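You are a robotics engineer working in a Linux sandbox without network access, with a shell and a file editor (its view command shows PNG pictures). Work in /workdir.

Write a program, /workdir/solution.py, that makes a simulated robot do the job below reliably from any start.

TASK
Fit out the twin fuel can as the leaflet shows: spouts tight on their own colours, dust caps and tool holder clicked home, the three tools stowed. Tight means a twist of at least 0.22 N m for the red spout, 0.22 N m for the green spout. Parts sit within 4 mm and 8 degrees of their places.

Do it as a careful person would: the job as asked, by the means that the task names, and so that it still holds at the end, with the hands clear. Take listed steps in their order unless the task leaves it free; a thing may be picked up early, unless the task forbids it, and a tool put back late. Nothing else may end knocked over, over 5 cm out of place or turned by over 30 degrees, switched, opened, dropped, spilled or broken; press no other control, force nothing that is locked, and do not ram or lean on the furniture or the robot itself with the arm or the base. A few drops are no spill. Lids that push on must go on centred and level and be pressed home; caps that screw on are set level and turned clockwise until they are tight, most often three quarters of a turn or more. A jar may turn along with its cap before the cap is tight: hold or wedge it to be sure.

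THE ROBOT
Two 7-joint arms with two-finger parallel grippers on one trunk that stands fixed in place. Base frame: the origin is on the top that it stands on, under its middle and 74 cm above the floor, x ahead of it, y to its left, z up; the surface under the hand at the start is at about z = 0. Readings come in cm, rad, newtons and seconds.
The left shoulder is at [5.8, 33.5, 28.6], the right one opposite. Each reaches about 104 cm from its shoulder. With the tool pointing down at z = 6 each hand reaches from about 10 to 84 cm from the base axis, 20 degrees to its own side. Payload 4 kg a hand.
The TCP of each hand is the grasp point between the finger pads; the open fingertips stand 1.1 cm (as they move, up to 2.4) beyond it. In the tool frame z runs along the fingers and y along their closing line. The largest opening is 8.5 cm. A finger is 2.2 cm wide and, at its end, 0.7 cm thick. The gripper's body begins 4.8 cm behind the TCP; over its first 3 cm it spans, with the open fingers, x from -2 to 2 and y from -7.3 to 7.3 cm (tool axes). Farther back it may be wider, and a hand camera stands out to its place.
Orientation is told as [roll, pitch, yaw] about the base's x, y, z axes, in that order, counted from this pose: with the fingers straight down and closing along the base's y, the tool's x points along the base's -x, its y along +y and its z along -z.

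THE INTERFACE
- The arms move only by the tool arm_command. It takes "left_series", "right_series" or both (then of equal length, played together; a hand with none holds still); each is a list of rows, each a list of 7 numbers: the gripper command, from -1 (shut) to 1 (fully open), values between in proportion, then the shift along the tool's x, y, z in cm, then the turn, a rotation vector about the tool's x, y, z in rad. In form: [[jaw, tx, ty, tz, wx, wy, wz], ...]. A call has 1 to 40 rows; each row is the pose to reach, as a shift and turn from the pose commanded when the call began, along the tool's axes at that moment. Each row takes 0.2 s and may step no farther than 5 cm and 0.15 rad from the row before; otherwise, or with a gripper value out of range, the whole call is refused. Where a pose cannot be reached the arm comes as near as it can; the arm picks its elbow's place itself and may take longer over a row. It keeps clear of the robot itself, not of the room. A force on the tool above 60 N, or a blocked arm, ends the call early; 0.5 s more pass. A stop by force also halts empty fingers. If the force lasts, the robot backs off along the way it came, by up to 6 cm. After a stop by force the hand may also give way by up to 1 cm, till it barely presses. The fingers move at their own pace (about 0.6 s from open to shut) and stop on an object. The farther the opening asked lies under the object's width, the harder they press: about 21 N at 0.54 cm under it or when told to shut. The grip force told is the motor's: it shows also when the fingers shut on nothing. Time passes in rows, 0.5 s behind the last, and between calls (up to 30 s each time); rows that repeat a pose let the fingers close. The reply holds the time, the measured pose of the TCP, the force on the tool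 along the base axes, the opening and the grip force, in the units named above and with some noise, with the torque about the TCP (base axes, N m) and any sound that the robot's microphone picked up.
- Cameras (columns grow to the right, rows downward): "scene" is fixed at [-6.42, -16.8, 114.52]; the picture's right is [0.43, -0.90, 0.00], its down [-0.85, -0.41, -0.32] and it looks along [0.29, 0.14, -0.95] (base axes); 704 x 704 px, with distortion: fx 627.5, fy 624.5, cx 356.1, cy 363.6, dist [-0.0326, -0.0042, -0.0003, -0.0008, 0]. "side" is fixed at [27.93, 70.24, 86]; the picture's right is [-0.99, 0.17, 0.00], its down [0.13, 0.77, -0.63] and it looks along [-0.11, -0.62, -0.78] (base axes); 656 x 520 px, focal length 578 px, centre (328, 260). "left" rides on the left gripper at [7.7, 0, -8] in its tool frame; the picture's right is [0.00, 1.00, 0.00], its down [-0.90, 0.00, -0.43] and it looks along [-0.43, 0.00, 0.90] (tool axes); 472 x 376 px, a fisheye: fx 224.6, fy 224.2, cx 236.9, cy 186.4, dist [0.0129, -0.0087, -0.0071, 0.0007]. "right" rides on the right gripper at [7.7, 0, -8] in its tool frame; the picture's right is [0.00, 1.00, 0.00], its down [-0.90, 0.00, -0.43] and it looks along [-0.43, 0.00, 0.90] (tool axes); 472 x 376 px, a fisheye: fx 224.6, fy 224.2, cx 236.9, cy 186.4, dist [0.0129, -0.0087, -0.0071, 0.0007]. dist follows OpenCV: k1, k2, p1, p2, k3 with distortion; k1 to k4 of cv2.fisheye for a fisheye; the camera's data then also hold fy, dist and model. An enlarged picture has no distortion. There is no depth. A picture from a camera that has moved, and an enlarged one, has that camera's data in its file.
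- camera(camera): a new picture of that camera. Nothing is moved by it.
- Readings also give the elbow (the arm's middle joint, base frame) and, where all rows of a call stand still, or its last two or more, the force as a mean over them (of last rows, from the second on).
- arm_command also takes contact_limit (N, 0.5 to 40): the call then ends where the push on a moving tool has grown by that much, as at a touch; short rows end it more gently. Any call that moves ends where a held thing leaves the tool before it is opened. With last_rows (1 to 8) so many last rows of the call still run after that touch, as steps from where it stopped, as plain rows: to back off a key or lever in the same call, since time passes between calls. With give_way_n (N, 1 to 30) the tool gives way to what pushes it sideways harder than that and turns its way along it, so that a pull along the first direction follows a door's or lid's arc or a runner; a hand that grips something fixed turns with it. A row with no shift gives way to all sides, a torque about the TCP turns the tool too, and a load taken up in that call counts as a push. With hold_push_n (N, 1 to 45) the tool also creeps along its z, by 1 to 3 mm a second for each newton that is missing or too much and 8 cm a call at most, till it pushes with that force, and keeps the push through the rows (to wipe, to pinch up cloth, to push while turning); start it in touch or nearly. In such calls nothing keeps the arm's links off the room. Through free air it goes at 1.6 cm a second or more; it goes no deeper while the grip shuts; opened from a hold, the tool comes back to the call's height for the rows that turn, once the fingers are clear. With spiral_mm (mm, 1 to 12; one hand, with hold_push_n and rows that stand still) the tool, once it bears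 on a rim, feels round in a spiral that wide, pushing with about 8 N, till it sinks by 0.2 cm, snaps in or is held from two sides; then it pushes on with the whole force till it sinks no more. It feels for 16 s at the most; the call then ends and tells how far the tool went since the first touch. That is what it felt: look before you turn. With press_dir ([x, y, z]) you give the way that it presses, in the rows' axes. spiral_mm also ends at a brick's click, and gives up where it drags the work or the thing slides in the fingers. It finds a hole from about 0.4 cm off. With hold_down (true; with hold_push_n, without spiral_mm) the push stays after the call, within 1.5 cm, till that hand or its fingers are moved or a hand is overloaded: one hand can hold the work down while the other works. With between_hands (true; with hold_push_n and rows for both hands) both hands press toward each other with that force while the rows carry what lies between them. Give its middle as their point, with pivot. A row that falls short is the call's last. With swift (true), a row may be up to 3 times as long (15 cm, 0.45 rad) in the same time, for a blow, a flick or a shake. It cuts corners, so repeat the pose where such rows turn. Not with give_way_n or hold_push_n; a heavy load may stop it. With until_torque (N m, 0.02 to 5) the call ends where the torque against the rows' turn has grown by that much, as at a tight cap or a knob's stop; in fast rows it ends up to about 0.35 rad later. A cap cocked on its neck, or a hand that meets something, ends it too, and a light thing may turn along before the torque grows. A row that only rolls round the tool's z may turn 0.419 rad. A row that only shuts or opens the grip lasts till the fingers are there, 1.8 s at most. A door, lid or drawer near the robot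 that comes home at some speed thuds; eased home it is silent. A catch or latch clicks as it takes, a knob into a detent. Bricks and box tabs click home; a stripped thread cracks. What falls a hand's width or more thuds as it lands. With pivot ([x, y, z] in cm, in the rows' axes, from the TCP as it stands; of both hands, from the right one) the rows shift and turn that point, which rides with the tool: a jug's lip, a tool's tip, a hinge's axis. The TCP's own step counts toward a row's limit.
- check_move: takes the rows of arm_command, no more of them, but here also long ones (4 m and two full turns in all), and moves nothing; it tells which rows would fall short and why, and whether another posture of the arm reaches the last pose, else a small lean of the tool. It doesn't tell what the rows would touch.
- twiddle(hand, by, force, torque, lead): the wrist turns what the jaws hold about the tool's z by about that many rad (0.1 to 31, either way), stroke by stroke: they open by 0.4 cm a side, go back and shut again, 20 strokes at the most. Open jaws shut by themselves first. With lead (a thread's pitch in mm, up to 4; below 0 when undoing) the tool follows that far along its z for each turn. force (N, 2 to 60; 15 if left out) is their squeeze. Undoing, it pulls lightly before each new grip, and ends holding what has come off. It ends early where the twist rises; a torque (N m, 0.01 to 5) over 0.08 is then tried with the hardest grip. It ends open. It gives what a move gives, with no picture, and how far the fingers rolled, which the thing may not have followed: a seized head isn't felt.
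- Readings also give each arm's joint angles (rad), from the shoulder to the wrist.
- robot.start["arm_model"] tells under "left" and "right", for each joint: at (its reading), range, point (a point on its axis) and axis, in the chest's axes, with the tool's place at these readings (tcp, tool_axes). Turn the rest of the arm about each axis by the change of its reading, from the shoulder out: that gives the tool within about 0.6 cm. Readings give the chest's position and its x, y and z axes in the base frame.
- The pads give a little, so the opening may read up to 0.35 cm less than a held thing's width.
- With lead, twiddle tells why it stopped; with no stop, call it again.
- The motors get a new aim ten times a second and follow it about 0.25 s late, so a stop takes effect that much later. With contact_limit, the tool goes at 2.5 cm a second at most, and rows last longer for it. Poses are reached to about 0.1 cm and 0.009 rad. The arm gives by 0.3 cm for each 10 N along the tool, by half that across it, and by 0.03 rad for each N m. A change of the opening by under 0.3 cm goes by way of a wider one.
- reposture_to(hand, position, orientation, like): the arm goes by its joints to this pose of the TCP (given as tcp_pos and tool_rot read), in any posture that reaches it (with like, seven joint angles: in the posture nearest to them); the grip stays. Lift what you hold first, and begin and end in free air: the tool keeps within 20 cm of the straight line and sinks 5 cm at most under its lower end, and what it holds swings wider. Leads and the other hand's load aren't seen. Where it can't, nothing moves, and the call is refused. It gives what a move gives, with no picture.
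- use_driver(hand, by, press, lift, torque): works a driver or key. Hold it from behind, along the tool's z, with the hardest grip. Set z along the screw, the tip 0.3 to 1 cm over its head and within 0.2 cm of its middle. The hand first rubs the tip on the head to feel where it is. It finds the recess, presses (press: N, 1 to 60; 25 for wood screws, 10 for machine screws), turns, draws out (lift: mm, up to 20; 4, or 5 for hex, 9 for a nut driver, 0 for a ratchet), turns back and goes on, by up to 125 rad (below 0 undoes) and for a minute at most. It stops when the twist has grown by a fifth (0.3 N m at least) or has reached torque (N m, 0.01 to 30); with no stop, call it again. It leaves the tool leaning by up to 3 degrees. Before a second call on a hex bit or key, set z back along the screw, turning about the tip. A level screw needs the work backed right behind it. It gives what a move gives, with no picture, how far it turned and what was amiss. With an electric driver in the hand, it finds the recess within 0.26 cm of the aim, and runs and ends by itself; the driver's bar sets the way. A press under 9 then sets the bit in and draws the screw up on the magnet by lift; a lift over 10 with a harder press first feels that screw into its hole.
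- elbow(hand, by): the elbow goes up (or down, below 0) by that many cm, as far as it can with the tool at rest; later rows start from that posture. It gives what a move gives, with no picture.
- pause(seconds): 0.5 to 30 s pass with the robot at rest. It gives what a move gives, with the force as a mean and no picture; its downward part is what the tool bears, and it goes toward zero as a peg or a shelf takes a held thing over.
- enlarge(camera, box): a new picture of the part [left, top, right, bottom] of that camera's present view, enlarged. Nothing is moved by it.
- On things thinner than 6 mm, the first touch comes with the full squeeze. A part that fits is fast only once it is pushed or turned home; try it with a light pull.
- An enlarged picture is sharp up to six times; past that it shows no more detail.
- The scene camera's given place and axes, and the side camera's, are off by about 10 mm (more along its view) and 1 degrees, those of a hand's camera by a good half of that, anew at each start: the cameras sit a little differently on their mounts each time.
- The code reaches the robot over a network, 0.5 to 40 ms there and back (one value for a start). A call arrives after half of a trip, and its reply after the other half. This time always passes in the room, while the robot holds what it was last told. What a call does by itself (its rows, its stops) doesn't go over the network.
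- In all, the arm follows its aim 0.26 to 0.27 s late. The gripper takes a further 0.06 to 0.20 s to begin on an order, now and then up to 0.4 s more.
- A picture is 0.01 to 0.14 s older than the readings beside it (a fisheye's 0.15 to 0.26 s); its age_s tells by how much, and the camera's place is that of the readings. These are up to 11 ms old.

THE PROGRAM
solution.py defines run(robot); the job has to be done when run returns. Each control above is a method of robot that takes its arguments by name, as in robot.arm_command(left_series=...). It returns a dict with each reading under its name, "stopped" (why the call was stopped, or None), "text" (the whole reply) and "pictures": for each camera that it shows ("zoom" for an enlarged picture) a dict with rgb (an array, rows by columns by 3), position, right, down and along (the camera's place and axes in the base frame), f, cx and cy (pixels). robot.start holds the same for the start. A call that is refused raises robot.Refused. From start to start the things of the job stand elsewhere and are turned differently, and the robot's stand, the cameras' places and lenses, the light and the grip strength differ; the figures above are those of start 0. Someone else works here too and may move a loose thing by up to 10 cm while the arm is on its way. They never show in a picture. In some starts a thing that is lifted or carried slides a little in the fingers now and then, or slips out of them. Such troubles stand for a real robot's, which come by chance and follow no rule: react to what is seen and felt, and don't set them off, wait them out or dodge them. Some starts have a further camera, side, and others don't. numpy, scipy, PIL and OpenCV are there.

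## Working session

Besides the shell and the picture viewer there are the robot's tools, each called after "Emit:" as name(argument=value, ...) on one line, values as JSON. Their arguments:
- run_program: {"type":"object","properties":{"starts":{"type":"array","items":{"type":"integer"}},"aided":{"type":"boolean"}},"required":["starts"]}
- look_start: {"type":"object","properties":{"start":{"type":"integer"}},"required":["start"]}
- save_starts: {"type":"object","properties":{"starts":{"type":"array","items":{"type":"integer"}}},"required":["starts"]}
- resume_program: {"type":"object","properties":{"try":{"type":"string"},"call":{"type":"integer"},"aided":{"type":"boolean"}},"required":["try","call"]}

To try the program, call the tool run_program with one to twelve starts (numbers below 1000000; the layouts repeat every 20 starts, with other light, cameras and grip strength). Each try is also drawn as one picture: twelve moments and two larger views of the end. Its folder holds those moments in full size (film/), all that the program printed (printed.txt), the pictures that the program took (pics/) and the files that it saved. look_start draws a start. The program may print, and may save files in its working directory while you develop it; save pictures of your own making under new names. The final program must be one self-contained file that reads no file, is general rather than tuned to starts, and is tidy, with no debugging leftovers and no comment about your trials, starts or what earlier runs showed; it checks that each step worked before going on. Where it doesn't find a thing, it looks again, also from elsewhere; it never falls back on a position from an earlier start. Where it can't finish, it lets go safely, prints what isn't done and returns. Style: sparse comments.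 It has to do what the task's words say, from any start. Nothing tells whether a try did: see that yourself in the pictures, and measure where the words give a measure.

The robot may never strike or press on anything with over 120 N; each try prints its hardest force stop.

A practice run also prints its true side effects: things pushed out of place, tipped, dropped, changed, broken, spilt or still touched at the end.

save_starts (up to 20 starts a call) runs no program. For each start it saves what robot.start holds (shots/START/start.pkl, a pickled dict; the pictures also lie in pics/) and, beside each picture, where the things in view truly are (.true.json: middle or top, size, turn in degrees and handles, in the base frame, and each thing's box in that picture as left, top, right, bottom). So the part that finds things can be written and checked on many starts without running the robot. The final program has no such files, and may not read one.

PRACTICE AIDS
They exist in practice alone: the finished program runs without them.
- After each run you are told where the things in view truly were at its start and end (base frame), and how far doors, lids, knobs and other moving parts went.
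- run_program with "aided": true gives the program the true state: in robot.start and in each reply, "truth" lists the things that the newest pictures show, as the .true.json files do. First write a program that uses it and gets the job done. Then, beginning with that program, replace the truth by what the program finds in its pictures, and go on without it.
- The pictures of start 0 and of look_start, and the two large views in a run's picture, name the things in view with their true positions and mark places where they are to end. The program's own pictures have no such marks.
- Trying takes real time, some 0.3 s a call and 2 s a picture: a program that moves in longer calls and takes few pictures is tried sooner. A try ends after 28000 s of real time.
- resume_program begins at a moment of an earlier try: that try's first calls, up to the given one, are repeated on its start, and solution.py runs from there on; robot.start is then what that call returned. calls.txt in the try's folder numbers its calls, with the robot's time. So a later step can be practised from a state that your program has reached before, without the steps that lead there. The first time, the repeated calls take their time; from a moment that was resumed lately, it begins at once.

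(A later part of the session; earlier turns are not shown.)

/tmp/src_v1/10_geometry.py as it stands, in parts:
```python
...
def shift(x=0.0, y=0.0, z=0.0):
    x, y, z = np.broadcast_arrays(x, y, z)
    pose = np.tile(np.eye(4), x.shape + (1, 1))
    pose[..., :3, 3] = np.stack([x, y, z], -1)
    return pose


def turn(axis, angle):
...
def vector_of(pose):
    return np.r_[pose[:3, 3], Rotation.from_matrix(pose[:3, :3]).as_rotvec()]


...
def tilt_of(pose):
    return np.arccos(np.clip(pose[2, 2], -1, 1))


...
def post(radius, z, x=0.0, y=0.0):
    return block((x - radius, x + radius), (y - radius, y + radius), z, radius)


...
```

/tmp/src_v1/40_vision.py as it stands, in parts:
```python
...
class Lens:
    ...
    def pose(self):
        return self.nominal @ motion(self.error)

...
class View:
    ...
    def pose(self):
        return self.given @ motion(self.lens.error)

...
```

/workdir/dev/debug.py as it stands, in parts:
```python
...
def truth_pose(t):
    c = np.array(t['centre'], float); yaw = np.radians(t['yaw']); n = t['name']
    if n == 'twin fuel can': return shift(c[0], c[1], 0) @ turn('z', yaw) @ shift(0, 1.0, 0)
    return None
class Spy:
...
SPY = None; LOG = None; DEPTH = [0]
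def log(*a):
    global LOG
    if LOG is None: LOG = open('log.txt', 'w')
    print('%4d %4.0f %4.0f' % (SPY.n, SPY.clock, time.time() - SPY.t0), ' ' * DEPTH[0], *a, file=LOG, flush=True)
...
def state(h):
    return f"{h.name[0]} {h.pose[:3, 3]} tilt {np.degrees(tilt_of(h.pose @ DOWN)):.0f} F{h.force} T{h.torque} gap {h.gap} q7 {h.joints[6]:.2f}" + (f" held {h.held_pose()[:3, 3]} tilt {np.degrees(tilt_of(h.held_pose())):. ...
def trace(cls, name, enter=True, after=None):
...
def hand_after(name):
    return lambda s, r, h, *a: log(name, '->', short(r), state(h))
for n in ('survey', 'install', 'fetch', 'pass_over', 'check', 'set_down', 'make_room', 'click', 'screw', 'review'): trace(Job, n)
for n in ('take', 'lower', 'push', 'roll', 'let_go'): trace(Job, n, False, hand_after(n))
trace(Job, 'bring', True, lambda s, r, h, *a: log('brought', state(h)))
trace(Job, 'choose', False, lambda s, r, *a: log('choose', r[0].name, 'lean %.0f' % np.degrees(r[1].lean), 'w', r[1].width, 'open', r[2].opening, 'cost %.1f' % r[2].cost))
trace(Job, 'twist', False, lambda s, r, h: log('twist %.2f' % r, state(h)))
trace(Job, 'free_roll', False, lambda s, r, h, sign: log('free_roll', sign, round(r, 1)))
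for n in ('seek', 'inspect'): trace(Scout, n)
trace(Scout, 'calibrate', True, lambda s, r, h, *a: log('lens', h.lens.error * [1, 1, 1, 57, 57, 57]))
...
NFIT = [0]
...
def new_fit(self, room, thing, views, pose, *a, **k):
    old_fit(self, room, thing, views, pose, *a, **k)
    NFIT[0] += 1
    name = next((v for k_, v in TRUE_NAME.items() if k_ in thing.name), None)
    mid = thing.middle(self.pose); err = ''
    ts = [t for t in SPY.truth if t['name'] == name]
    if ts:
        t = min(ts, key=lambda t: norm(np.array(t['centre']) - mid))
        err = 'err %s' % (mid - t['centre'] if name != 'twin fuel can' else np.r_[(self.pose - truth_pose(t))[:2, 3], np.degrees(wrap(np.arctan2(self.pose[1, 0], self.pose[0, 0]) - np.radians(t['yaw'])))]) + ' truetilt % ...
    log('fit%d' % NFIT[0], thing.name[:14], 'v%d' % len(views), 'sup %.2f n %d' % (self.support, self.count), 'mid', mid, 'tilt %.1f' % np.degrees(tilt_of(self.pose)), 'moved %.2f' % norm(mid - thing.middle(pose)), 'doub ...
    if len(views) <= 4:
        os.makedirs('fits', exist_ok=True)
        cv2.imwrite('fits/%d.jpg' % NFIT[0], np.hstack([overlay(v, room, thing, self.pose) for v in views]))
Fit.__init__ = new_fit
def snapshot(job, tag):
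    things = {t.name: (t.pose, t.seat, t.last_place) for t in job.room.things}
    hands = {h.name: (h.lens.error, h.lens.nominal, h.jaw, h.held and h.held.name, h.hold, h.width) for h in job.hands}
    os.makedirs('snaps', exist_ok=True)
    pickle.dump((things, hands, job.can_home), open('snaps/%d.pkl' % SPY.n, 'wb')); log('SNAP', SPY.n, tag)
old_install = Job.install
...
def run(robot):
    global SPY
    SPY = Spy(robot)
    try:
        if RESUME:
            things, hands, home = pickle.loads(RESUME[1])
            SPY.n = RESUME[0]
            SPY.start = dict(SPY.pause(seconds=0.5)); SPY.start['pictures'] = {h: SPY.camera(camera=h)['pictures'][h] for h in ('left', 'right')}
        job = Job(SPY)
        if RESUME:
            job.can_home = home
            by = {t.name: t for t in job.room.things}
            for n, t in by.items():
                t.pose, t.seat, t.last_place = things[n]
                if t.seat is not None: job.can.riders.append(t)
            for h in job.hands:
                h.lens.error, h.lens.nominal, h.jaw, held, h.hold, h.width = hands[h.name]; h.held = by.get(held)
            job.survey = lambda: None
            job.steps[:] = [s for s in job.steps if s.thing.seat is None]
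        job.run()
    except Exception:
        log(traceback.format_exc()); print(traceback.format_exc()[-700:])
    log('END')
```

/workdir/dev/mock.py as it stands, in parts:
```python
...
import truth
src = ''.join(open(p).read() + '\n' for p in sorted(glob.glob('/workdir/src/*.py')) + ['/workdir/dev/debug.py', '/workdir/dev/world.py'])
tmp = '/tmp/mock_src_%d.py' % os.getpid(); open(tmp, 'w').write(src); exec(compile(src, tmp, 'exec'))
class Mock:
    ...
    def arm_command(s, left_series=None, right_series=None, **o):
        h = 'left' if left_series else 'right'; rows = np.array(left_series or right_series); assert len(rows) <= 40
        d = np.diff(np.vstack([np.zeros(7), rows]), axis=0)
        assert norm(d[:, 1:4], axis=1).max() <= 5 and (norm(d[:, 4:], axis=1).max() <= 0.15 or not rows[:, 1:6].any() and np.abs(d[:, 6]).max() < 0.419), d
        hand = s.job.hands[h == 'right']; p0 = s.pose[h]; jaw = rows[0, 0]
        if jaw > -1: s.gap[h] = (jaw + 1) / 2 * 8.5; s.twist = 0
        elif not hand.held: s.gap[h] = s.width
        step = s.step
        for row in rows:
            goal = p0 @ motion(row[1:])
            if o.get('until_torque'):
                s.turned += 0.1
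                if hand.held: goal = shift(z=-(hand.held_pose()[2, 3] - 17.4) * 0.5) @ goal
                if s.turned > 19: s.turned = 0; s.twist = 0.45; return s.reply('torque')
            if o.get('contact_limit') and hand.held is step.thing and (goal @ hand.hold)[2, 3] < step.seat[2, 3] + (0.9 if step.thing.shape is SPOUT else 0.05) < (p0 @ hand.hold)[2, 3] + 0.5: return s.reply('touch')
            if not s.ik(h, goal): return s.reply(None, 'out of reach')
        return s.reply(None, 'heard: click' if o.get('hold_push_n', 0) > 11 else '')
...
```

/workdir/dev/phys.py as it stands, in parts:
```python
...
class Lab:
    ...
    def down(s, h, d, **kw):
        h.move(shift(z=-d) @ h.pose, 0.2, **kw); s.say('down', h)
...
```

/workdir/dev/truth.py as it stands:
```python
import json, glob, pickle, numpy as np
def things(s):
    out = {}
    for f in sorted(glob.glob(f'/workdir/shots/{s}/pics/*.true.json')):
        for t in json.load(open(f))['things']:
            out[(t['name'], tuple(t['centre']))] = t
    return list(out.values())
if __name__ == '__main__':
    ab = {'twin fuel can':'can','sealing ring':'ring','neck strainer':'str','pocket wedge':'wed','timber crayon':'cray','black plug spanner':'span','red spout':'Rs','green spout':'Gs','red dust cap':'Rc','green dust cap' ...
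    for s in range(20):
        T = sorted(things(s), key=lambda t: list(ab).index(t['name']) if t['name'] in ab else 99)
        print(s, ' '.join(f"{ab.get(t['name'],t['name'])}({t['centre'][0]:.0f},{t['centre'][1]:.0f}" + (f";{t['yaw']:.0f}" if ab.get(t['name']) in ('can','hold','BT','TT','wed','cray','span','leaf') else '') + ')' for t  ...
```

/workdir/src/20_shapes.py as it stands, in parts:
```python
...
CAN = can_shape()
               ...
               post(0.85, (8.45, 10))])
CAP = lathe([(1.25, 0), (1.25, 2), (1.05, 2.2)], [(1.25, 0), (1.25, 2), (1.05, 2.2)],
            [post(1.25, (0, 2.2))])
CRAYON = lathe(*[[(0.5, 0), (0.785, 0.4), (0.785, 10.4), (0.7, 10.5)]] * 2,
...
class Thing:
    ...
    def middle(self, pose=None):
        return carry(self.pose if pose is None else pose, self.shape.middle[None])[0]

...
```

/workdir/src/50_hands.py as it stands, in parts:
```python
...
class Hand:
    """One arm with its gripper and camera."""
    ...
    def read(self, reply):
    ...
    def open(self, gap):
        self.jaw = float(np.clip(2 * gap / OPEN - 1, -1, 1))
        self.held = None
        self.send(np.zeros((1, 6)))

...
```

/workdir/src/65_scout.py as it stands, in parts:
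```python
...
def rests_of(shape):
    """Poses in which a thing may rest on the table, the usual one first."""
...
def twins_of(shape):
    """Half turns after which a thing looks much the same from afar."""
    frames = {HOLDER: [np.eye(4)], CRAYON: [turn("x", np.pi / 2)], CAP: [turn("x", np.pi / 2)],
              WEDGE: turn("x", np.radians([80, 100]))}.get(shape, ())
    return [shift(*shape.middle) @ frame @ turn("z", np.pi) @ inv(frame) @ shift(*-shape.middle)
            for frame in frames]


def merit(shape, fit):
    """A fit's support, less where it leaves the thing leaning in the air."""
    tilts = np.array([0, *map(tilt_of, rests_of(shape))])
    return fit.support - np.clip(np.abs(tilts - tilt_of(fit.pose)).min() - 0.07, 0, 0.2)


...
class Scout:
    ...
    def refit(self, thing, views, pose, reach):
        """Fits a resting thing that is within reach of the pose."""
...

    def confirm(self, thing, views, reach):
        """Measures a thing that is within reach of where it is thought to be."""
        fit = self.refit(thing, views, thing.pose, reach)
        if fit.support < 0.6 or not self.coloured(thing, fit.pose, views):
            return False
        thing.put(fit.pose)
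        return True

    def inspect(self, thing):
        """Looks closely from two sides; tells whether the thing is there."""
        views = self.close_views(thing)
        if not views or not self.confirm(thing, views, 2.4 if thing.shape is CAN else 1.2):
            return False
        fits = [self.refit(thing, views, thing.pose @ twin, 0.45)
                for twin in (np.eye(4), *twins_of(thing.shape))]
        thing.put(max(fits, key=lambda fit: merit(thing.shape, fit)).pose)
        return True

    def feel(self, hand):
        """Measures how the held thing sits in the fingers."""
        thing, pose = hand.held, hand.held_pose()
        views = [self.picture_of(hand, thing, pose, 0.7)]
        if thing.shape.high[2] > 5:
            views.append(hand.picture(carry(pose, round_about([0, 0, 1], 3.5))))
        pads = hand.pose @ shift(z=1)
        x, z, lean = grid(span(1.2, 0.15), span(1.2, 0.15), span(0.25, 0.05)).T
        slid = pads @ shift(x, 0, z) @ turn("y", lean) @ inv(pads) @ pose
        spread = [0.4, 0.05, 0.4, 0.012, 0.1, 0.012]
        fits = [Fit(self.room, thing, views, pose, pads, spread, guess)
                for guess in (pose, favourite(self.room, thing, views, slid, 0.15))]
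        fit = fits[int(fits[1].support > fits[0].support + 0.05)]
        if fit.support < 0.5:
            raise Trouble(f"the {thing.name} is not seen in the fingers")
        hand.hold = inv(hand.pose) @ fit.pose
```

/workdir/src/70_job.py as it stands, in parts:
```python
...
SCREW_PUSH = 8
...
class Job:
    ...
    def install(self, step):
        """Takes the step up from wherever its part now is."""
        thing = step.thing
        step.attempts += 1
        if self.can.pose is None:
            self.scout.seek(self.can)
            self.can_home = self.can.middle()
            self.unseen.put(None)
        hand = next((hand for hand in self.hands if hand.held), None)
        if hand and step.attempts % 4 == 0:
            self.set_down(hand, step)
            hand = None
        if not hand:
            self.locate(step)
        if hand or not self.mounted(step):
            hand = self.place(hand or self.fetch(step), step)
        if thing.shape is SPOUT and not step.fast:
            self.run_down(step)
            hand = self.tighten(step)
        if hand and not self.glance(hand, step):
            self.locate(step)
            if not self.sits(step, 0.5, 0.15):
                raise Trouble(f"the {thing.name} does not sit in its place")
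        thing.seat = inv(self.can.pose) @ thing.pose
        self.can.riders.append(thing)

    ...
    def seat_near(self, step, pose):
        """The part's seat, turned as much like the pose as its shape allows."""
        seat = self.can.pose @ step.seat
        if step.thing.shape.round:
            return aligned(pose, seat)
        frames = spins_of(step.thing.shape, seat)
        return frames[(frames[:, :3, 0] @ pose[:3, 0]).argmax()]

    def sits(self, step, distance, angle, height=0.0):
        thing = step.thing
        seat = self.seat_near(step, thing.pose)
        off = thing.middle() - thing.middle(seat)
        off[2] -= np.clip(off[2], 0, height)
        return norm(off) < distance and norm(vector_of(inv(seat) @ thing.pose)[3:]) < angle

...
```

```bash
cd /workdir; python - <<'E'
def sub(path, old, new):
    s=open(path).read(); assert s.count(old)==1,(path,old,s.count(old)); open(path,'w').write(s.replace(old,new))
sub('src/65_scout.py','np.radians([80, 100])','np.radians([85, 95])')
sub('src/65_scout.py','''    """A fit's support, less where it leaves the thing leaning in the air."""
    tilts = np.array([0, *map(tilt_of, rests_of(shape))])
    return fit.support - np.clip(np.abs(tilts - tilt_of(fit.pose)).min() - 0.07, 0, 0.2)''','''    """A fit's support, less where it leaves the thing leaning in the air or upside down."""
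    tilt = tilt_of(fit.pose)
    leaning = min(abs(tilt - tilt_of(rest)) for rest in (np.eye(4), *rests_of(shape)))
    return fit.support - np.clip(leaning - 0.07, 0, 0.2) - 0.06 * (tilt > 2.9)''')
sub('src/65_scout.py','''    def confirm(self, thing, views, reach):
        """Measures a thing that is within reach of where it is thought to be."""
        fit = self.refit(thing, views, thing.pose, reach)
''','''    def confirm(self, thing, views, reach, twins=()):
        """Measures a thing that is within reach of where it is thought to be."""
        fit = self.refit(thing, views, thing.pose, reach)
        fits = [self.refit(thing, views, fit.pose @ twin, 0.45) for twin in twins]
        fit = max([fit, *fits], key=lambda each: merit(thing.shape, each))
''')
s=open('src/65_scout.py').read()
a=s.index("        if not views or not self.confirm(thing, views, 2.4"); b=s.index("    def feel(")
s=s[:a]+'''        reach = 2.4 if thing.shape is CAN else 1.2
        return bool(views) and self.confirm(thing, views, reach, twins_of(thing.shape))

'''+s[b:]
open('src/65_scout.py','w').write(s)
sub('src/20_shapes.py','''[(1.25, 0), (1.25, 2), (1.05, 2.2)],
            [post(1.25, (0, 2.2))])''','''[(0.88, 0), (1.25, 0), (1.25, 2), (1.05, 2.2)],
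            [post(1.25, (0, 2.2))])''')
sub('src/70_job.py','''            if not self.sits(step, 0.5, 0.15):
                raise''','''            if not self.sits(step, 0.5, 0.15):
                step.fast = False
                raise''')
# debug
sub('dev/debug.py',"('survey', 'install', 'fetch', 'pass_over', 'check', 'set_down', 'make_room', 'click', 'screw', 'review')","('survey', 'install', 'fetch', 'pass_over', 'glance', 'set_down', 'make_room', 'click', 'run_down', 'tighten', 'locate')")
sub('dev/debug.py',"for n in ('take', 'lower', 'push', 'roll', 'let_go'): trace(Job, n, False, hand_after(n))","""for n in ('lower', 'roll', 'resists'): trace(Job, n, False, hand_after(n))
trace(Job, 'take', False, lambda s, r, h, *a: log('take', state(h), 'grip', SPY.last.get(h.name + '_grasp_force')))
trace(Job, 'push', False, lambda s, r, h, f, *a: log('push', f, state(h)) if f != 2 and f != SCREW_PUSH else None)
trace(Job, 'let_go', False, lambda s, r, h, *a: log('let_go', h.name))
trace(Job, 'sits', False, lambda s, r, st, *a: log('sits', r, st.thing.middle() - st.thing.middle(s.seat_near(st, st.thing.pose)), 'rot', np.degrees(vector_of(inv(s.seat_near(st, st.thing.pose)) @ st.thing.pose)[3:])) if st.brought else None)""")
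sub('dev/debug.py',"trace(Job, 'twist', False, lambda s, r, h: log","trace(Job, 'twist', False, lambda s, r, h, *a: log")
sub('dev/debug.py',"trace(Job, 'free_roll', False, lambda s, r, h, sign: log('free_roll', sign, round(r, 1)))\n","")
sub('dev/debug.py','''    if n == 'twin fuel can': return shift(c[0], c[1], 0) @ turn('z', yaw) @ shift(0, 1.0, 0)
''','''    if n == 'twin fuel can': return shift(c[0], c[1], 0) @ turn('z', yaw) @ shift(0, 1.0, 0)
''')
sub('dev/debug.py',"""+ ' truetilt %s' % t['tilt']""","""+ ' true tilt %s yaw %s' % (t['tilt'], t['yaw'])""")
sub('dev/debug.py',"""'tilt %.1f' % np.degrees(tilt_of(self.pose)), 'moved""","""'tilt %.1f' % np.degrees(tilt_of(self.pose)), '' if thing.shape.round and tilt_of(self.pose) < 0.5 else 'x %.0f z %.0f' % tuple(np.degrees(np.arctan2(self.pose[1, [0, 2]], self.pose[0, [0, 2]]))), 'moved""")
sub('dev/debug.py',"'doubt', self.doubt[:3], err)","err)")
sub('dev/debug.py','''    if len(views) <= 4:
''','''    if hasattr(views[0], 'index'):
        os.makedirs('fits', exist_ok=True)
        pickle.dump(dict(thing=thing.name, pose=pose, a=a[:4], result=self.pose, support=self.support, truth=ts, things={t.name: (t.pose, t.seat) for t in room.things},
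            views=[(v.index, v.robot_balls.astype('f2'), {t.name: p for t, p in v.carried.items()}, v.lens.error) for v in views]), open('fits/%d.pkl' % NFIT[0], 'wb'))
    if len(views) <= 4:
''')
sub('dev/debug.py','''Fit.__init__ = new_fit
''','''Fit.__init__ = new_fit
old_picture = Hand.picture
def new_picture(self, points):
    view = old_picture(self, points); view.index = SPY.n; return view
Hand.picture = new_picture
''')
sub('dev/debug.py','''    pickle.dump((things, hands, job.can_home),''','''    hands['steps'] = {s.thing.name: (s.attempts, s.brought, s.fast) for s in job.steps}
    pickle.dump((things, hands, job.can_home),''')
sub('dev/debug.py','''            job.survey = lambda: None
''','''            for st in job.steps: st.attempts, st.brought, st.fast = hands.get('steps', {}).get(st.thing.name, (0, False, False))
            job.survey = lambda: None
''')
sub('dev/debug.py','''    SPY = Spy(robot)
    try:
''','''    SPY = Spy(robot)
    log('begun', time.strftime('%H:%M:%S'), os.getpid(), os.cpu_count())
    try:
''')
sub('dev/debug.py',"    log('END')","    import resource\n    log('END', 'cpu %.0f' % time.process_time(), 'MB', resource.getrusage(resource.RUSAGE_SELF).ru_maxrss // 1000)")
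sub('dev/mock.py',"if jaw > -1: s.gap[h] = (jaw + 1) / 2 * 8.5; s.twist = 0","s.twist = 0.45 * (o.get('hold_push_n') == 8 and rows[:, 4:].any())\n        if jaw > -1: s.gap[h] = (jaw + 1) / 2 * 8.5")
sub('dev/mock.py',"s.turned = 0; s.twist = 0.45; return","s.turned = 0; return")
sub('dev/mock.py',"s.turned += 0.1","s.turned += 0.15")
E
ls runs/028_start40/pics | head; ls runs/028_start40/pics | wc -l; du -sh runs/028_start40; df -h /workdir | tail -1
export OMP_NUM_THREADS=1 OPENBLAS_NUM_THREADS=1; (timeout 560 python dev/mock.py 0 1 2 3 4 5 6 7 8 9 > /tmp/mockA.txt 2>&1 &  timeout 560 python dev/mock.py 10 11 12 13 14 15 16 17 18 19 > /tmp/mockB.txt 2>&1; wait); cat /tmp/mockA.txt /tmp/mockB.txt | tr '\n' ' ' | cut -c1-3000
```

```text
000_left.json
000_left.png
000_right.json
000_right.png
000_scene.json
000_scene.png
000_side.json
000_side.png
005_zoom.json
005_zoom.png
576
98M	runs/028_start40
/dev/vda        252G  2.5G   79G   4% /
--- 0 The can is fitted out.    calls 480 53 s --- 1 The can is fitted out.    calls 462 64 s --- 2 The can is fitted out.    calls 465 89 s --- 3 The can is fitted out.    calls 483 88 s --- 4 The can is fitted out.    calls 471 62 s --- 5 The can is fitted out.    calls 450 48 s --- 6 The can is fitted out.    calls 450 52 s --- 7 /tmp/mock_src_5497.py:1122: UserWarning: Gimbal lock detected. Setting third angle to zero since it is not possible to uniquely determine all angles.   all(self.swing(joints) for joints in self.route(goal)) /tmp/mock_src_5497.py:2147: UserWarning: Gimbal lock detected. Setting third angle to zero since it is not possible to uniquely determine all angles.   try: r = getattr(s.r, name)(**kw) The can is fitted out.    calls 456 58 s --- 8 --- 10 The can is fitted out.    calls 470 52 s --- 11 The can is fitted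 out.    calls 469 70 s --- 12 The can is fitted out.    calls 494 108 s --- 13 The can is fitted out.    calls 463 85 s --- 14 The can is fitted out.    calls 451 50 s --- 15 The can is fitted out.    calls 476 52 s --- 16 The can is fitted out.    calls 469 56 s --- 17 The can is fitted out.    calls 470 74 s --- 18 
```

```bash
cd /workdir; export OMP_NUM_THREADS=1 OPENBLAS_NUM_THREADS=1; (timeout 560 python dev/mock.py 8 9 > /tmp/mockA.txt 2>&1 &  timeout 560 python dev/mock.py 18 19 > /tmp/mockB.txt 2>&1; wait); cat /tmp/mockA.txt /tmp/mockB.txt | tr '\n' ' '; echo; for i in $(seq 0 19); do echo $i $(grep -A2 "tighten" /tmp/mock/$i/log.txt | grep -o "take [lr].*gap [0-9.]*" | sed -E 's/take ([lr]).*tilt ([0-9]+).*gap/\1 \2/') "|" $(grep -cE "set_down" /tmp/mock/$i/log.txt) $(grep -cE "pass_over" /tmp/mock/$i/log.txt) $(grep -c '!!' /tmp/mock/$i/log.txt) $(grep choose /tmp/mock/$i/log.txt | sed -E 's/.*choose (.).* lean (-?[0-9]+) w ([0-9.]+).*/\1\2/'); done
```

```text
--- 8 The can is fitted out.    calls 472 68 s --- 9 The can is fitted out.    calls 453 65 s --- 18 The can is fitted out.    calls 466 68 s --- 19 The can is fitted out.    calls 468 65 s 
0 l 45 4.9 l 45 4.9 | 0 3 0 r15 r0 l0 l0 r0 l0 l-30 l-15 r0 l-90 l-90 r-105
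1 l 45 4.9 l 45 4.9 | 0 3 0 r15 r0 r0 r-15 r0 l0 l0 l0 r0 r-105 l90 r-105
2 r 45 4.9 r 45 4.9 | 0 2 0 r15 r0 l0 r-15 l0 r0 r15 l0 r0 l-75 l90 r-105
3 r 45 4.9 l 45 4.9 | 0 3 0 r-15 r0 r-15 l0 r15 r0 l30 r0 r0 r-120 l75 l105
4 r 45 4.9 l 45 4.9 | 0 3 0 r-15 r0 r0 r0 l0 r0 l-15 l0 r0 r-120 l75 r-120
5 l 45 4.9 l 45 4.9 | 0 2 0 l-15 r15 l0 l15 l0 l-45 r0 r15 r0 r-105 r-75 l-90
6 r 45 4.9 r 45 4.9 | 0 2 0 r0 r15 r-15 r0 l0 r0 r15 r-15 r0 r-105 r-60 l-90
7 l 45 4.9 r 45 4.9 | 0 2 0 r-15 r0 l15 l0 l0 l0 l0 r0 r0 l-90 l90 r-120
8 r 45 4.9 l 45 4.9 | 0 3 0 l15 r15 r15 r0 r30 l0 r-15 l0 l0 r-105 r-75 r105
9 l 45 4.9 l 45 4.9 | 0 2 0 r0 r0 r0 r30 l0 l0 l0 l15 r0 r-105 l-90 r-105
10 l 45 4.9 r 45 4.9 | 0 3 0 r15 r0 r0 r15 r0 l0 l0 r0 r0 r-105 l90 r-105
11 l 45 4.9 r 45 4.9 | 0 3 0 r-15 r0 r0 r0 r0 l0 l0 l0 r0 r-120 r-45 l-90
12 r 45 4.9 l 45 4.9 | 0 3 0 r-15 r15 l0 l0 r0 l15 l-30 l0 l0 r-120 l-90 r-105
13 r 45 4.9 l 45 4.9 | 0 3 0 r15 r0 r15 r-15 l0 r-15 l0 l-30 r0 r-105 l-90 r-105
14 l 45 4.9 r 45 4.9 | 0 2 0 r0 r0 r-15 r0 l0 l0 r-15 r0 r0 r-105 r-60 l-90
15 l 45 4.9 r 45 4.9 | 0 3 0 r-15 r15 r-15 r15 l0 r0 l-15 l0 r-15 l-90 l90 r-120
16 l 45 4.9 l 45 4.9 | 0 3 0 r15 r0 r15 r0 r0 l0 l-15 l0 r0 r-120 l-90 r-120
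17 l 45 4.9 l 45 4.9 | 0 3 0 l-15 r15 r15 l0 l0 l0 r-15 l-15 r0 r-105 r-75 l90
18 l 45 4.9 r 45 4.9 | 0 3 0 r15 r0 r0 r0 l-30 l0 r0 r0 r0 r-105 l90 r-105
19 r 45 4.9 r 45 4.9 | 0 3 0 r0 r0 r-15 r0 r0 r0 r0 l-15 r0 r-105 r75 l-90
```

Emit:
run_program(starts=[61,62,63,65,68,72,73,78], aided=true)

```text
start 61: the program ran to its end; ended at 1559 s after 946 calls; force stops 0; side effects: none; picture: runs/030_start61/film.png
truly, at the start (base frame, cm): twin fuel can middle [32.9, 1.2, 10.8], turned 30.0 degrees; sealing ring middle [27.7, 31.7, 1.5], turned -90.0 degrees; neck strainer middle [45.3, 19.9, 2.2], turned 120.0 degrees; sealing ring middle [27.7, 23.3, 1.5], turned -90.0 degrees; neck strainer middle [16.8, 34.3, 1.8], turned -44.0 degrees; pocket wedge middle [29.7, -36.1, 2.0], turned -90.0 degrees; timber crayon middle [29.4, -29.7, 2.0], turned -90.0 degrees; black plug spanner middle [32.6, -22.4, 1.5], turned -90.0 degrees; red spout middle [58.5, 7.8, 5.0], turned -163.0 degrees; red dust cap middle [47.5, 35.2, 1.5], turned 123.0 degrees; green spout middle [55.4, 37.3, 5.0], turned 6.0 degrees; green dust cap middle [62.0, 22.6, 1.1], turned -113.0 degrees; tool holder middle [46.7, -30.9, 5.3], turned -90.0 degrees; beige tool tray middle [36.6, -29.5, 0.8], turned -90.0 degrees; fuel can leaflet middle [63.1, -38.0, 13.3], turned -90.0 degrees; blue fittings tray middle [36.6, 27.5, 0.6], turned -90.0 degrees
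truly, at the end (base frame, cm): twin fuel can middle [32.2, 3.4, 10.8], turned 12.0 degrees; sealing ring middle [41.0, 6.2, 17.1], turned -123.0 degrees; neck strainer middle [23.1, 2.3, 18.2], turned 71.0 degrees; sealing ring middle [23.0, 2.4, 17.1], turned -150.0 degrees; neck strainer middle [40.9, 6.2, 18.2], turned -135.0 degrees; pocket wedge middle [34.1, -5.1, 17.0], turned -169.0 degrees; timber crayon middle [38.4, -4.2, 16.8], turned -153.0 degrees; black plug spanner middle [29.1, -6.3, 17.2], turned 14.0 degrees; red spout middle [23.0, 2.3, 22.4], turned -146.0 degrees; red dust cap middle [23.0, 2.3, 26.9], turned -115.0 degrees; green spout middle [41.0, 6.2, 22.4], turned -32.0 degrees; green dust cap middle [41.0, 6.2, 26.9], turned -145.0 degrees; tool holder middle [33.9, -4.7, 13.4], turned 12.0 degrees
Trying again: the can is not where it was
Trying again: the spanner has moved
The can is fitted out.

start 62: the program ran to its end; ended at 346 s after 192 calls; force stops 0; side effects: can seal is still touched; picture: runs/030_start62/film.png
truly, at the start (base frame, cm): twin fuel can middle [45.5, 2.6, 10.8], turned 175.0 degrees; sealing ring middle [27.7, 31.7, 1.5], turned -90.0 degrees; neck strainer middle [55.5, 35.1, 1.8], turned -80.0 degrees; sealing ring middle [27.7, 23.3, 1.5], turned -90.0 degrees; neck strainer middle [18.3, 28.0, 1.8], turned -173.0 degrees; pocket wedge middle [29.5, -34.2, 2.0], turned -92.0 degrees; timber crayon middle [29.4, -27.7, 2.0], turned -92.0 degrees; black plug spanner middle [32.8, -20.6, 1.5], turned -92.0 degrees; red spout middle [46.2, 28.8, 5.4], turned 97.0 degrees; red dust cap middle [50.8, 15.8, 1.1], turned -104.0 degrees; green spout middle [22.4, 10.7, 5.0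], turned -122.0 degrees; green dust cap middle [53.3, 26.2, 1.1], turned 57.0 degrees; tool holder middle [46.6, -29.6, 5.3], turned -92.0 degrees; beige tool tray middle [36.6, -27.8, 0.8], turned -92.0 degrees; fuel can leaflet middle [63.2, -36.3, 13.3], turned -90.0 degrees; blue fittings tray middle [36.6, 27.5, 0.6], turned -90.0 degrees
truly, at the end (base frame, cm): twin fuel can middle [44.3, 2.7, 12.7], turned 179.0 degrees; sealing ring middle [36.4, 1.8, 21.5], turned -141.0 degrees; neck strainer middle [55.5, 35.1, 1.8], turned -80.0 degrees; sealing ring middle [54.4, 1.5, 17.5], turned -50.0 degrees; neck strainer middle [18.3, 28.0, 1.8], turned -173.0 degrees; pocket wedge middle [29.5, -34.2, 2.0], turned -92.0 degrees; timber crayon middle [29.4, -27.7, 2.0], turned -92.0 degrees; black plug spanner middle [32.8, -20.6, 1.5], turned -92.0 degrees; red spout middle [46.2, 28.8, 5.4], turned 97.0 degrees; red dust cap middle [50.8, 15.8, 1.1], turned -104.0 degrees; green spout middle [22.4, 10.7, 5.0], turned -122.0 degrees; green dust cap middle [53.3, 26.2, 1.1], turned 57.0 degrees; tool holder middle [46.6, -29.6, 5.3], turned -92.0 degrees; blue fittings tray middle [36.6, 27.5, 0.6], turned -90.0 degrees; beige tool tray middle [36.6, -27.8, 0.8], turned -92.0 degrees
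Trying again: the sealing ring of the green side catches on its way in
Trying again: the sealing ring of the green side catches on its way in
Trying again: there is no spot to set the sealing ring of the green side down
Trying again: there is no spot to set the sealing ring of the green side down
Trying again: there is no spot to set the sealing ring of the green side down
Trying again: there is no spot to set the sealing ring of the green side down
Trying again: there is no spot to set the sealing ring of the green side down
Giving up: there is no spot to set the sealing ring of the green side down
The right hand is not clear: there is no spot to set the sealing ring of the green side down
Not fitted: sealing ring of the green side, strainer of the red side, strainer of the green side, spout of the red side, spout of the green side, dust cap of the red side, dust cap of the green side, tool holder, wedge, crayon, spanner

start 63: the program ran to its end; ended at 1599 s after 972 calls; force stops 0; side effects: can wrench is still touched; picture: runs/030_start63/film.png
truly, at the start (base frame, cm): twin fuel can middle [34.1, 0.3, 10.8], turned 115.0 degrees; sealing ring middle [17.7, 31.7, 1.5], turned -90.0 degrees; neck strainer middle [17.6, 5.6, 1.8], turned 176.0 degrees; sealing ring middle [17.7, 23.3, 1.5], turned -90.0 degrees; neck strainer middle [16.7, -11.7, 1.8], turned 52.0 degrees; pocket wedge middle [20.2, -36.8, 2.0], turned -88.0 degrees; timber crayon middle [19.6, -30.4, 2.0], turned -88.0 degrees; black plug spanner middle [22.5, -23.0, 1.5], turned -88.0 degrees; red spout middle [26.4, 34.7, 5.4], turned 137.0 degrees; red dust cap middle [35.0, 38.8, 1.1], turned -101.0 degrees; green spout middle [15.2, 12.1, 5.0], turned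 -6.0 degrees; green dust cap middle [26.5, 24.4, 1.5], turned 111.0 degrees; tool holder middle [37.6, -27.9, 5.3], turned -107.0 degrees; blue fittings tray middle [26.6, 27.5, 0.6], turned -90.0 degrees; fuel can leaflet middle [53.1, -38.0, 13.3], turned -90.0 degrees; beige tool tray middle [26.8, -30.0, 0.8], turned -88.0 degrees
truly, at the end (base frame, cm): twin fuel can middle [34.2, 0.4, 10.8], turned 113.0 degrees; sealing ring middle [29.8, 8.4, 17.1], turned -115.0 degrees; neck strainer middle [37.0, -8.4, 18.2], turned -104.0 degrees; sealing ring middle [37.0, -8.5, 17.1], turned -157.0 degrees; neck strainer middle [29.8, 8.5, 18.2], turned 107.0 degrees; pocket wedge middle [42.2, 3.9, 17.0], turned 112.0 degrees; timber crayon middle [40.4, 7.9, 16.8], turned -143.0 degrees; black plug spanner middle [43.3, -0.3, 31.0], turned 114.0 degrees; red spout middle [37.0, -8.4, 22.4], turned 123.0 degrees; red dust cap middle [37.0, -8.4, 26.9], turned -105.0 degrees; green spout middle [29.8, 8.5, 22.4], turned -51.0 degrees; green dust cap middle [29.8, 8.5, 26.9], turned 68.0 degrees; tool holder middle [41.8, 3.6, 13.4], turned 113.0 degrees; blue t-shirt middle [34.6, 64.6, 0.2]
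Trying again: the strainer of the red side is not where it was
Trying again: the dust cap of the green side is not where it was
Trying again: the spanner is not seen in the fingers
Trying again: the spanner is not seen in the fingers
Trying again: the spanner is not seen in the fingers
Trying again: there is no spot to set the spanner down
Trying again: the spanner is not seen in the fingers
Trying again: the spanner is not seen in the fingers
Trying again: the spanner is not seen in the fingers
Giving up: there is no spot to set the spanner down
The right hand is not clear: there is no spot to set the spanner down
Not fitted: spanner

start 65: the program ran to its end; ended at 1694 s after 902 calls; force stops 1, the hardest at 75 N; side effects: can tray a tipped; picture: runs/030_start65/film.png
truly, at the start (base frame, cm): twin fuel can middle [23.6, 11.0, 10.8], turned 33.0 degrees; sealing ring middle [27.7, 41.7, 1.5], turned -90.0 degrees; neck strainer middle [56.9, 40.5, 1.8], turned 18.0 degrees; sealing ring middle [27.7, 33.3, 1.5], turned -90.0 degrees; neck strainer middle [34.5, 38.2, 2.2], turned 73.0 degrees; pocket wedge middle [29.7, -26.1, 2.0], turned -90.0 degrees; timber crayon middle [29.4, -19.7, 2.0], turned -90.0 degrees; black plug spanner middle [32.5, -12.4, 1.5], turned -90.0 degrees; red spout middle [43.0, 41.6, 5.4], turned 162.0 degrees; red dust cap middle [22.2, 32.3, 1.6], turned -90.0 degrees; green spout middle [65.1, 35.5, 5.0], turned -105.0 degrees; green dust cap middle [56.4, 13.4, 1.1], turned -153.0 degrees; tool holder middle [45.1, -24.8, 5.3], turned -117.0 degrees; blue fittings tray middle [36.6, 37.5, 0.6], turned -90.0 degrees; beige tool tray middle [36.6, -19.5, 0.8], turned -90.0 degrees; fuel can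 leaflet middle [63.1, -28.0, 13.3], turned -90.0 degrees
truly, at the end (base frame, cm): twin fuel can middle [37.0, 4.7, 10.8], turned 15.0 degrees; sealing ring middle [28.0, 3.1, 17.1], turned -135.0 degrees; neck strainer middle [45.7, 7.9, 18.2], turned 13.0 degrees; sealing ring middle [45.6, 8.0, 17.1], turned -121.0 degrees; neck strainer middle [27.9, 3.2, 18.2], turned 13.0 degrees; pocket wedge middle [29.7, -26.1, 2.0], turned -90.0 degrees; timber crayon middle [29.4, -19.7, 2.0], turned -90.0 degrees; black plug spanner middle [32.5, -12.4, 1.5], turned -90.0 degrees; red spout middle [27.9, 3.2, 22.4], turned 111.0 degrees; red dust cap middle [37.4, 9.5, 22.4], turned -16.0 degrees; green spout middle [45.7, 8.0, 22.4], turned -107.0 degrees; green dust cap middle [56.4, 13.4, 1.1], turned -153.0 degrees; tool holder middle [45.1, -24.8, 5.3], turned -117.0 degrees
Trying again: the spout of the green side is not where it was
Trying again: the dust cap of the red side is not seen in the fingers
Trying again: the dust cap of the red side is not seen in the fingers
Trying again: the dust cap of the red side is not seen in the fingers
Trying again: the dust cap of the red side left the fingers
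Trying again: the dust cap of the red side is nowhere to be seen
Trying again: the dust cap of the red side is nowhere to be seen
Trying again: the dust cap of the red side is nowhere to be seen
Giving up: the dust cap of the red side is nowhere to be seen
Not fitted: dust cap of the red side, dust cap of the green side, tool holder, wedge, crayon, spanner

start 68: the program ran to its end; ended at 1670 s after 1001 calls; force stops 0; side effects: can wrench is still touched; picture: runs/030_start68/film.png
truly, at the start (base frame, cm): twin fuel can middle [45.5, 9.1, 10.8], turned 137.0 degrees; sealing ring middle [27.7, 41.7, 1.5], turned -90.0 degrees; neck strainer middle [34.9, 30.4, 2.2], turned -7.0 degrees; sealing ring middle [27.7, 33.3, 1.5], turned -90.0 degrees; neck strainer middle [20.3, 24.9, 1.8], turned 142.0 degrees; pocket wedge middle [29.7, -26.1, 2.0], turned -90.0 degrees; timber crayon middle [29.4, -19.7, 2.0], turned -90.0 degrees; black plug spanner middle [32.6, -12.4, 1.5], turned -90.0 degrees; red spout middle [14.9, 39.4, 5.0], turned -126.0 degrees; red dust cap middle [26.2, 19.1, 1.1], turned -73.0 degrees; green spout middle [47.6, 36.6, 5.4], turned -84.0 degrees; green dust cap middle [55.2, 32.2, 1.1], turned 89.0 degrees; tool holder middle [46.7, -20.9, 5.3], turned -90.0 degrees; beige tool tray middle [36.6, -19.5, 0.8], turned -90.0 degrees; fuel can leaflet middle [63.1, -28.0, 13.3], turned -90.0 degrees; blue fittings tray middle [36.6, 37.5, 0.6], turned -90.0 degrees
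truly, at the end (base frame, cm): twin fuel can middle [45.0, 8.3, 10.8], turned 133.0 degrees; sealing ring middle [50.5, 1.0, 17.1], turned -19.0 degrees; neck strainer middle [50.6, 1.0, 18.2], turned -53.0 degrees; sealing ring middle [38.0, 14.3, 17.1], turned -138.0 degrees; neck strainer middle [38.1, 14.4, 18.2], turned 110.0 degrees; pocket wedge middle [51.3, 14.2, 17.0], turned 134.0 degrees; timber crayon middle [48.3, 17.5, 16.8], turned -122.0 degrees; black plug spanner middle [43.2, -3.3, 37.0], turned -175.0 degrees; red spout middle [50.6, 1.0, 22.4], turned 129.0 degrees; red dust cap middle [50.6, 1.0, 26.9], turned 26.0 degrees; green spout middle [38.0, 14.4, 22.4], turned -137.0 degrees; green dust cap middle [38.0, 14.4, 26.9], turned 87.0 degrees; tool holder middle [51.0, 14.0, 13.4], turned 134.0 degrees; beige tool tray middle [36.6, -19.5, 0.8], turned -90.0 degrees; fuel can leaflet middle [63.1, -28.0, 13.3], turned -90.0 degrees
Trying again: the spout of the red side is not where it was
Trying again: the spanner has moved
Trying again: the fingers missed the spanner
Trying again: the fingers missed the spanner
Trying again: there is no spot to set the spanner down
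Trying again: the fingers missed the spanner
Trying again: the fingers missed the spanner
Trying again: the fingers missed the spanner
Giving up: there is no spot to set the spanner down
The right hand is not clear: there is no spot to set the spanner down
Not fitted: spanner

start 72: the program ran to its end; ended at 1318 s after 816 calls; force stops 0; side effects: none; picture: runs/030_start72/film.png
truly, at the start (base frame, cm): twin fuel can middle [52.7, 6.0, 10.8], turned 87.0 degrees; sealing ring middle [22.7, 36.7, 1.5], turned -90.0 degrees; neck strainer middle [43.2, 37.3, 2.2], turned 84.0 degrees; sealing ring middle [22.7, 28.3, 1.5], turned -90.0 degrees; neck strainer middle [36.8, 4.5, 1.8], turned 18.0 degrees; pocket wedge middle [24.7, -31.1, 2.0], turned -90.0 degrees; timber crayon middle [24.4, -24.7, 2.0], turned -90.0 degrees; black plug spanner middle [27.5, -17.4, 1.5], turned -90.0 degrees; red spout middle [15.0, 9.3, 5.0], turned -112.0 degrees; red dust cap middle [49.8, 23.1, 1.1], turned 88.0 degrees; green spout middle [25.2, 16.1, 5.0], turned 118.0 degrees; green dust cap middle [43.7, 44.8, 1.1], turned -125.0 degrees; tool holder middle [13.5, -16.1, 4.9], turned 100.0 degrees; blue fittings tray middle [31.6, 32.5, 0.6], turned -90.0 degrees; beige tool tray middle [31.6, -24.5, 0.8], turned -90.0 degrees; fuel can leaflet middle [58.1, -33.0, 13.3], turned -90.0 degrees
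truly, at the end (base frame, cm): twin fuel can middle [53.6, 6.1, 10.8], turned 81.0 degrees; sealing ring middle [54.2, 15.3, 17.1], turned -116.0 degrees; neck strainer middle [51.3, -2.8, 18.2], turned 107.0 degrees; sealing ring middle [51.3, -2.9, 17.1], turned -146.0 degrees; neck strainer middle [54.1, 15.3, 18.2], turned 9.0 degrees; pocket wedge middle [24.7, -31.1, 2.0], turned -90.0 degrees; timber crayon middle [24.4, -24.7, 2.0], turned -90.0 degrees; black plug spanner middle [27.5, -17.4, 1.5], turned -90.0 degrees; red spout middle [51.3, -2.8, 22.4], turned 144.0 degrees; red dust cap middle [49.8, 23.1, 1.1], turned 88.0 degrees; green spout middle [54.1, 15.3, 22.4], turned -134.0 degrees; green dust cap middle [43.7, 44.8, 1.1], turned -125.0 degrees; tool holder middle [13.5, -16.1, 4.9], turned 100.0 degrees
Trying again: the strainer of the green side is not where it was
Trying again: the spout of the green side is not where it was
Trying again: the spout of the green side is not where it was
Trying again: the spout of the green side is not where it was
Trying again: the spout of the green side is not where it was
Trying again: the spout of the green side is not where it was
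Trying again: the spout of the green side is not where it was
Trying again: the spout of the green side is not where it was
Giving up: the spout of the green side is not where it was
Not fitted: spout of the green side, dust cap of the red side, dust cap of the green side, tool holder, wedge, crayon, spanner

start 73: the program ran to its end; ended at 2868 s after 1425 calls; force stops 0; side effects: can wrench is still touched; picture: runs/030_start73/film.png
truly, at the start (base frame, cm): twin fuel can middle [30.5, 3.7, 10.8], turned 88.0 degrees; sealing ring middle [27.7, 36.7, 1.5], turned -90.0 degrees; neck strainer middle [45.6, 25.7, 2.2], turned 144.0 degrees; sealing ring middle [27.7, 28.3, 1.5], turned -90.0 degrees; neck strainer middle [53.2, 15.4, 1.8], turned 85.0 degrees; pocket wedge middle [29.7, -31.1, 2.0], turned -90.0 degrees; timber crayon middle [29.4, -24.7, 2.0], turned -90.0 degrees; black plug spanner middle [32.6, -17.4, 1.5], turned -90.0 degrees; red spout middle [54.9, 33.4, 5.0], turned 123.0 degrees; red dust cap middle [44.6, 11.5, 1.1], turned 24.0 degrees; green spout middle [15.8, 36.4, 5.0], turned 132.0 degrees; green dust cap middle [31.5, 20.6, 1.1], turned 69.0 degrees; tool holder middle [42.2, -30.4, 5.3], turned -102.0 degrees; beige tool tray middle [36.6, -24.5, 0.8], turned -90.0 degrees; blue fittings tray middle [36.6, 32.5, 0.6], turned -90.0 degrees
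truly, at the end (base frame, cm): twin fuel can middle [29.8, 4.3, 10.8], turned 82.0 degrees; sealing ring middle [30.2, 13.4, 17.1], turned -144.0 degrees; neck strainer middle [27.6, -4.7, 18.2], turned 164.0 degrees; sealing ring middle [27.6, -4.8, 17.1], turned -81.0 degrees; neck strainer middle [30.1, 13.5, 18.2], turned 133.0 degrees; pocket wedge middle [38.3, 2.9, 17.0], turned 82.0 degrees; timber crayon middle [38.9, 7.6, 16.8], turned -173.0 degrees; black plug spanner middle [24.3, 57.2, 33.3], turned 90.0 degrees; red spout middle [27.6, -4.7, 22.4], turned 72.0 degrees; red dust cap middle [27.6, -4.7, 26.9], turned -121.0 degrees; green spout middle [30.2, 13.5, 22.4], turned 84.0 degrees; green dust cap middle [30.2, 13.5, 26.9], turned 160.0 degrees; tool holder middle [38.0, 3.1, 13.4], turned 82.0 degrees
Trying again: the right arm fell short
Trying again: the can is not where it was
Trying again: no hand can bring the dust cap of the green side to its place
Trying again: the spanner is not seen in the fingers
Trying again: the spanner left the fingers
Trying again: the spanner left the fingers
Trying again: the spanner is nowhere to be seen
Trying again: no free way for the right arm
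Trying again: the spanner is nowhere to be seen
Trying again: the spanner is nowhere to be seen
Giving up: the spanner is nowhere to be seen
Not fitted: spanner

start 78: the program ran to its end; ended at 1622 s after 992 calls; force stops 0; side effects: can wrench is still touched; picture: runs/030_start78/film.png
truly, at the start (base frame, cm): twin fuel can middle [19.9, 0.9, 10.8], turned -84.0 degrees; sealing ring middle [27.7, 31.7, 1.5], turned -90.0 degrees; neck strainer middle [20.5, 28.3, 1.8], turned -49.0 degrees; sealing ring middle [27.7, 23.3, 1.5], turned -90.0 degrees; neck strainer middle [50.4, 1.1, 1.8], turned -94.0 degrees; pocket wedge middle [30.2, -35.4, 2.0], turned -88.0 degrees; timber crayon middle [29.6, -29.0, 2.0], turned -88.0 degrees; black plug spanner middle [32.5, -21.7, 1.5], turned -88.0 degrees; red spout middle [62.5, 27.0, 5.0], turned 31.0 degrees; red dust cap middle [43.4, 9.8, 1.1], turned 131.0 degrees; green spout middle [52.7, 12.7, 5.0], turned -24.0 degrees; green dust cap middle [34.8, 20.0, 1.5], turned -148.0 degrees; tool holder middle [39.1, -4.5, 4.9], turned -4.0 degrees; beige tool tray middle [36.8, -28.6, 0.8], turned -88.0 degrees; fuel can leaflet middle [63.1, -38.0, 13.3], turned -90.0 degrees; blue fittings tray middle [36.6, 27.5, 0.6], turned -90.0 degrees
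truly, at the end (base frame, cm): twin fuel can middle [19.8, 0.5, 10.8], turned -86.0 degrees; sealing ring middle [21.4, -8.6, 17.1], turned -56.0 degrees; neck strainer middle [21.4, -8.6, 18.2], turned -58.0 degrees; sealing ring middle [20.0, 9.7, 17.1], turned -84.0 degrees; neck strainer middle [20.0, 9.7, 18.2], turned -52.0 degrees; pocket wedge middle [11.1, -0.1, 17.0], turned 94.0 degrees; timber crayon middle [11.4, -4.5, 16.8], turned 18.0 degrees; black plug spanner middle [11.3, 5.3, 30.9], turned -86.0 degrees; red spout middle [20.0, 9.8, 22.4], turned -45.0 degrees; red dust cap middle [20.0, 9.8, 26.9], turned -161.0 degrees; green spout middle [21.4, -8.6, 22.4], turned -65.0 degrees; green dust cap middle [21.4, -8.6, 26.9], turned -62.0 degrees; tool holder middle [11.6, -0.1, 13.4], turned -86.0 degrees
Trying again: the spanner left the fingers
Trying again: the spanner left the fingers
Trying again: no hand can bring the spanner to its place
Trying again: no hand can bring the spanner to its place
Trying again: no hand can bring the spanner to its place
Trying again: no hand can bring the spanner to its place
Trying again: no hand can bring the spanner to its place
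Giving up: the spanner is not seen in the fingers
The right hand is not clear: there is no spot to set the spanner down
Not fitted: spanner
```

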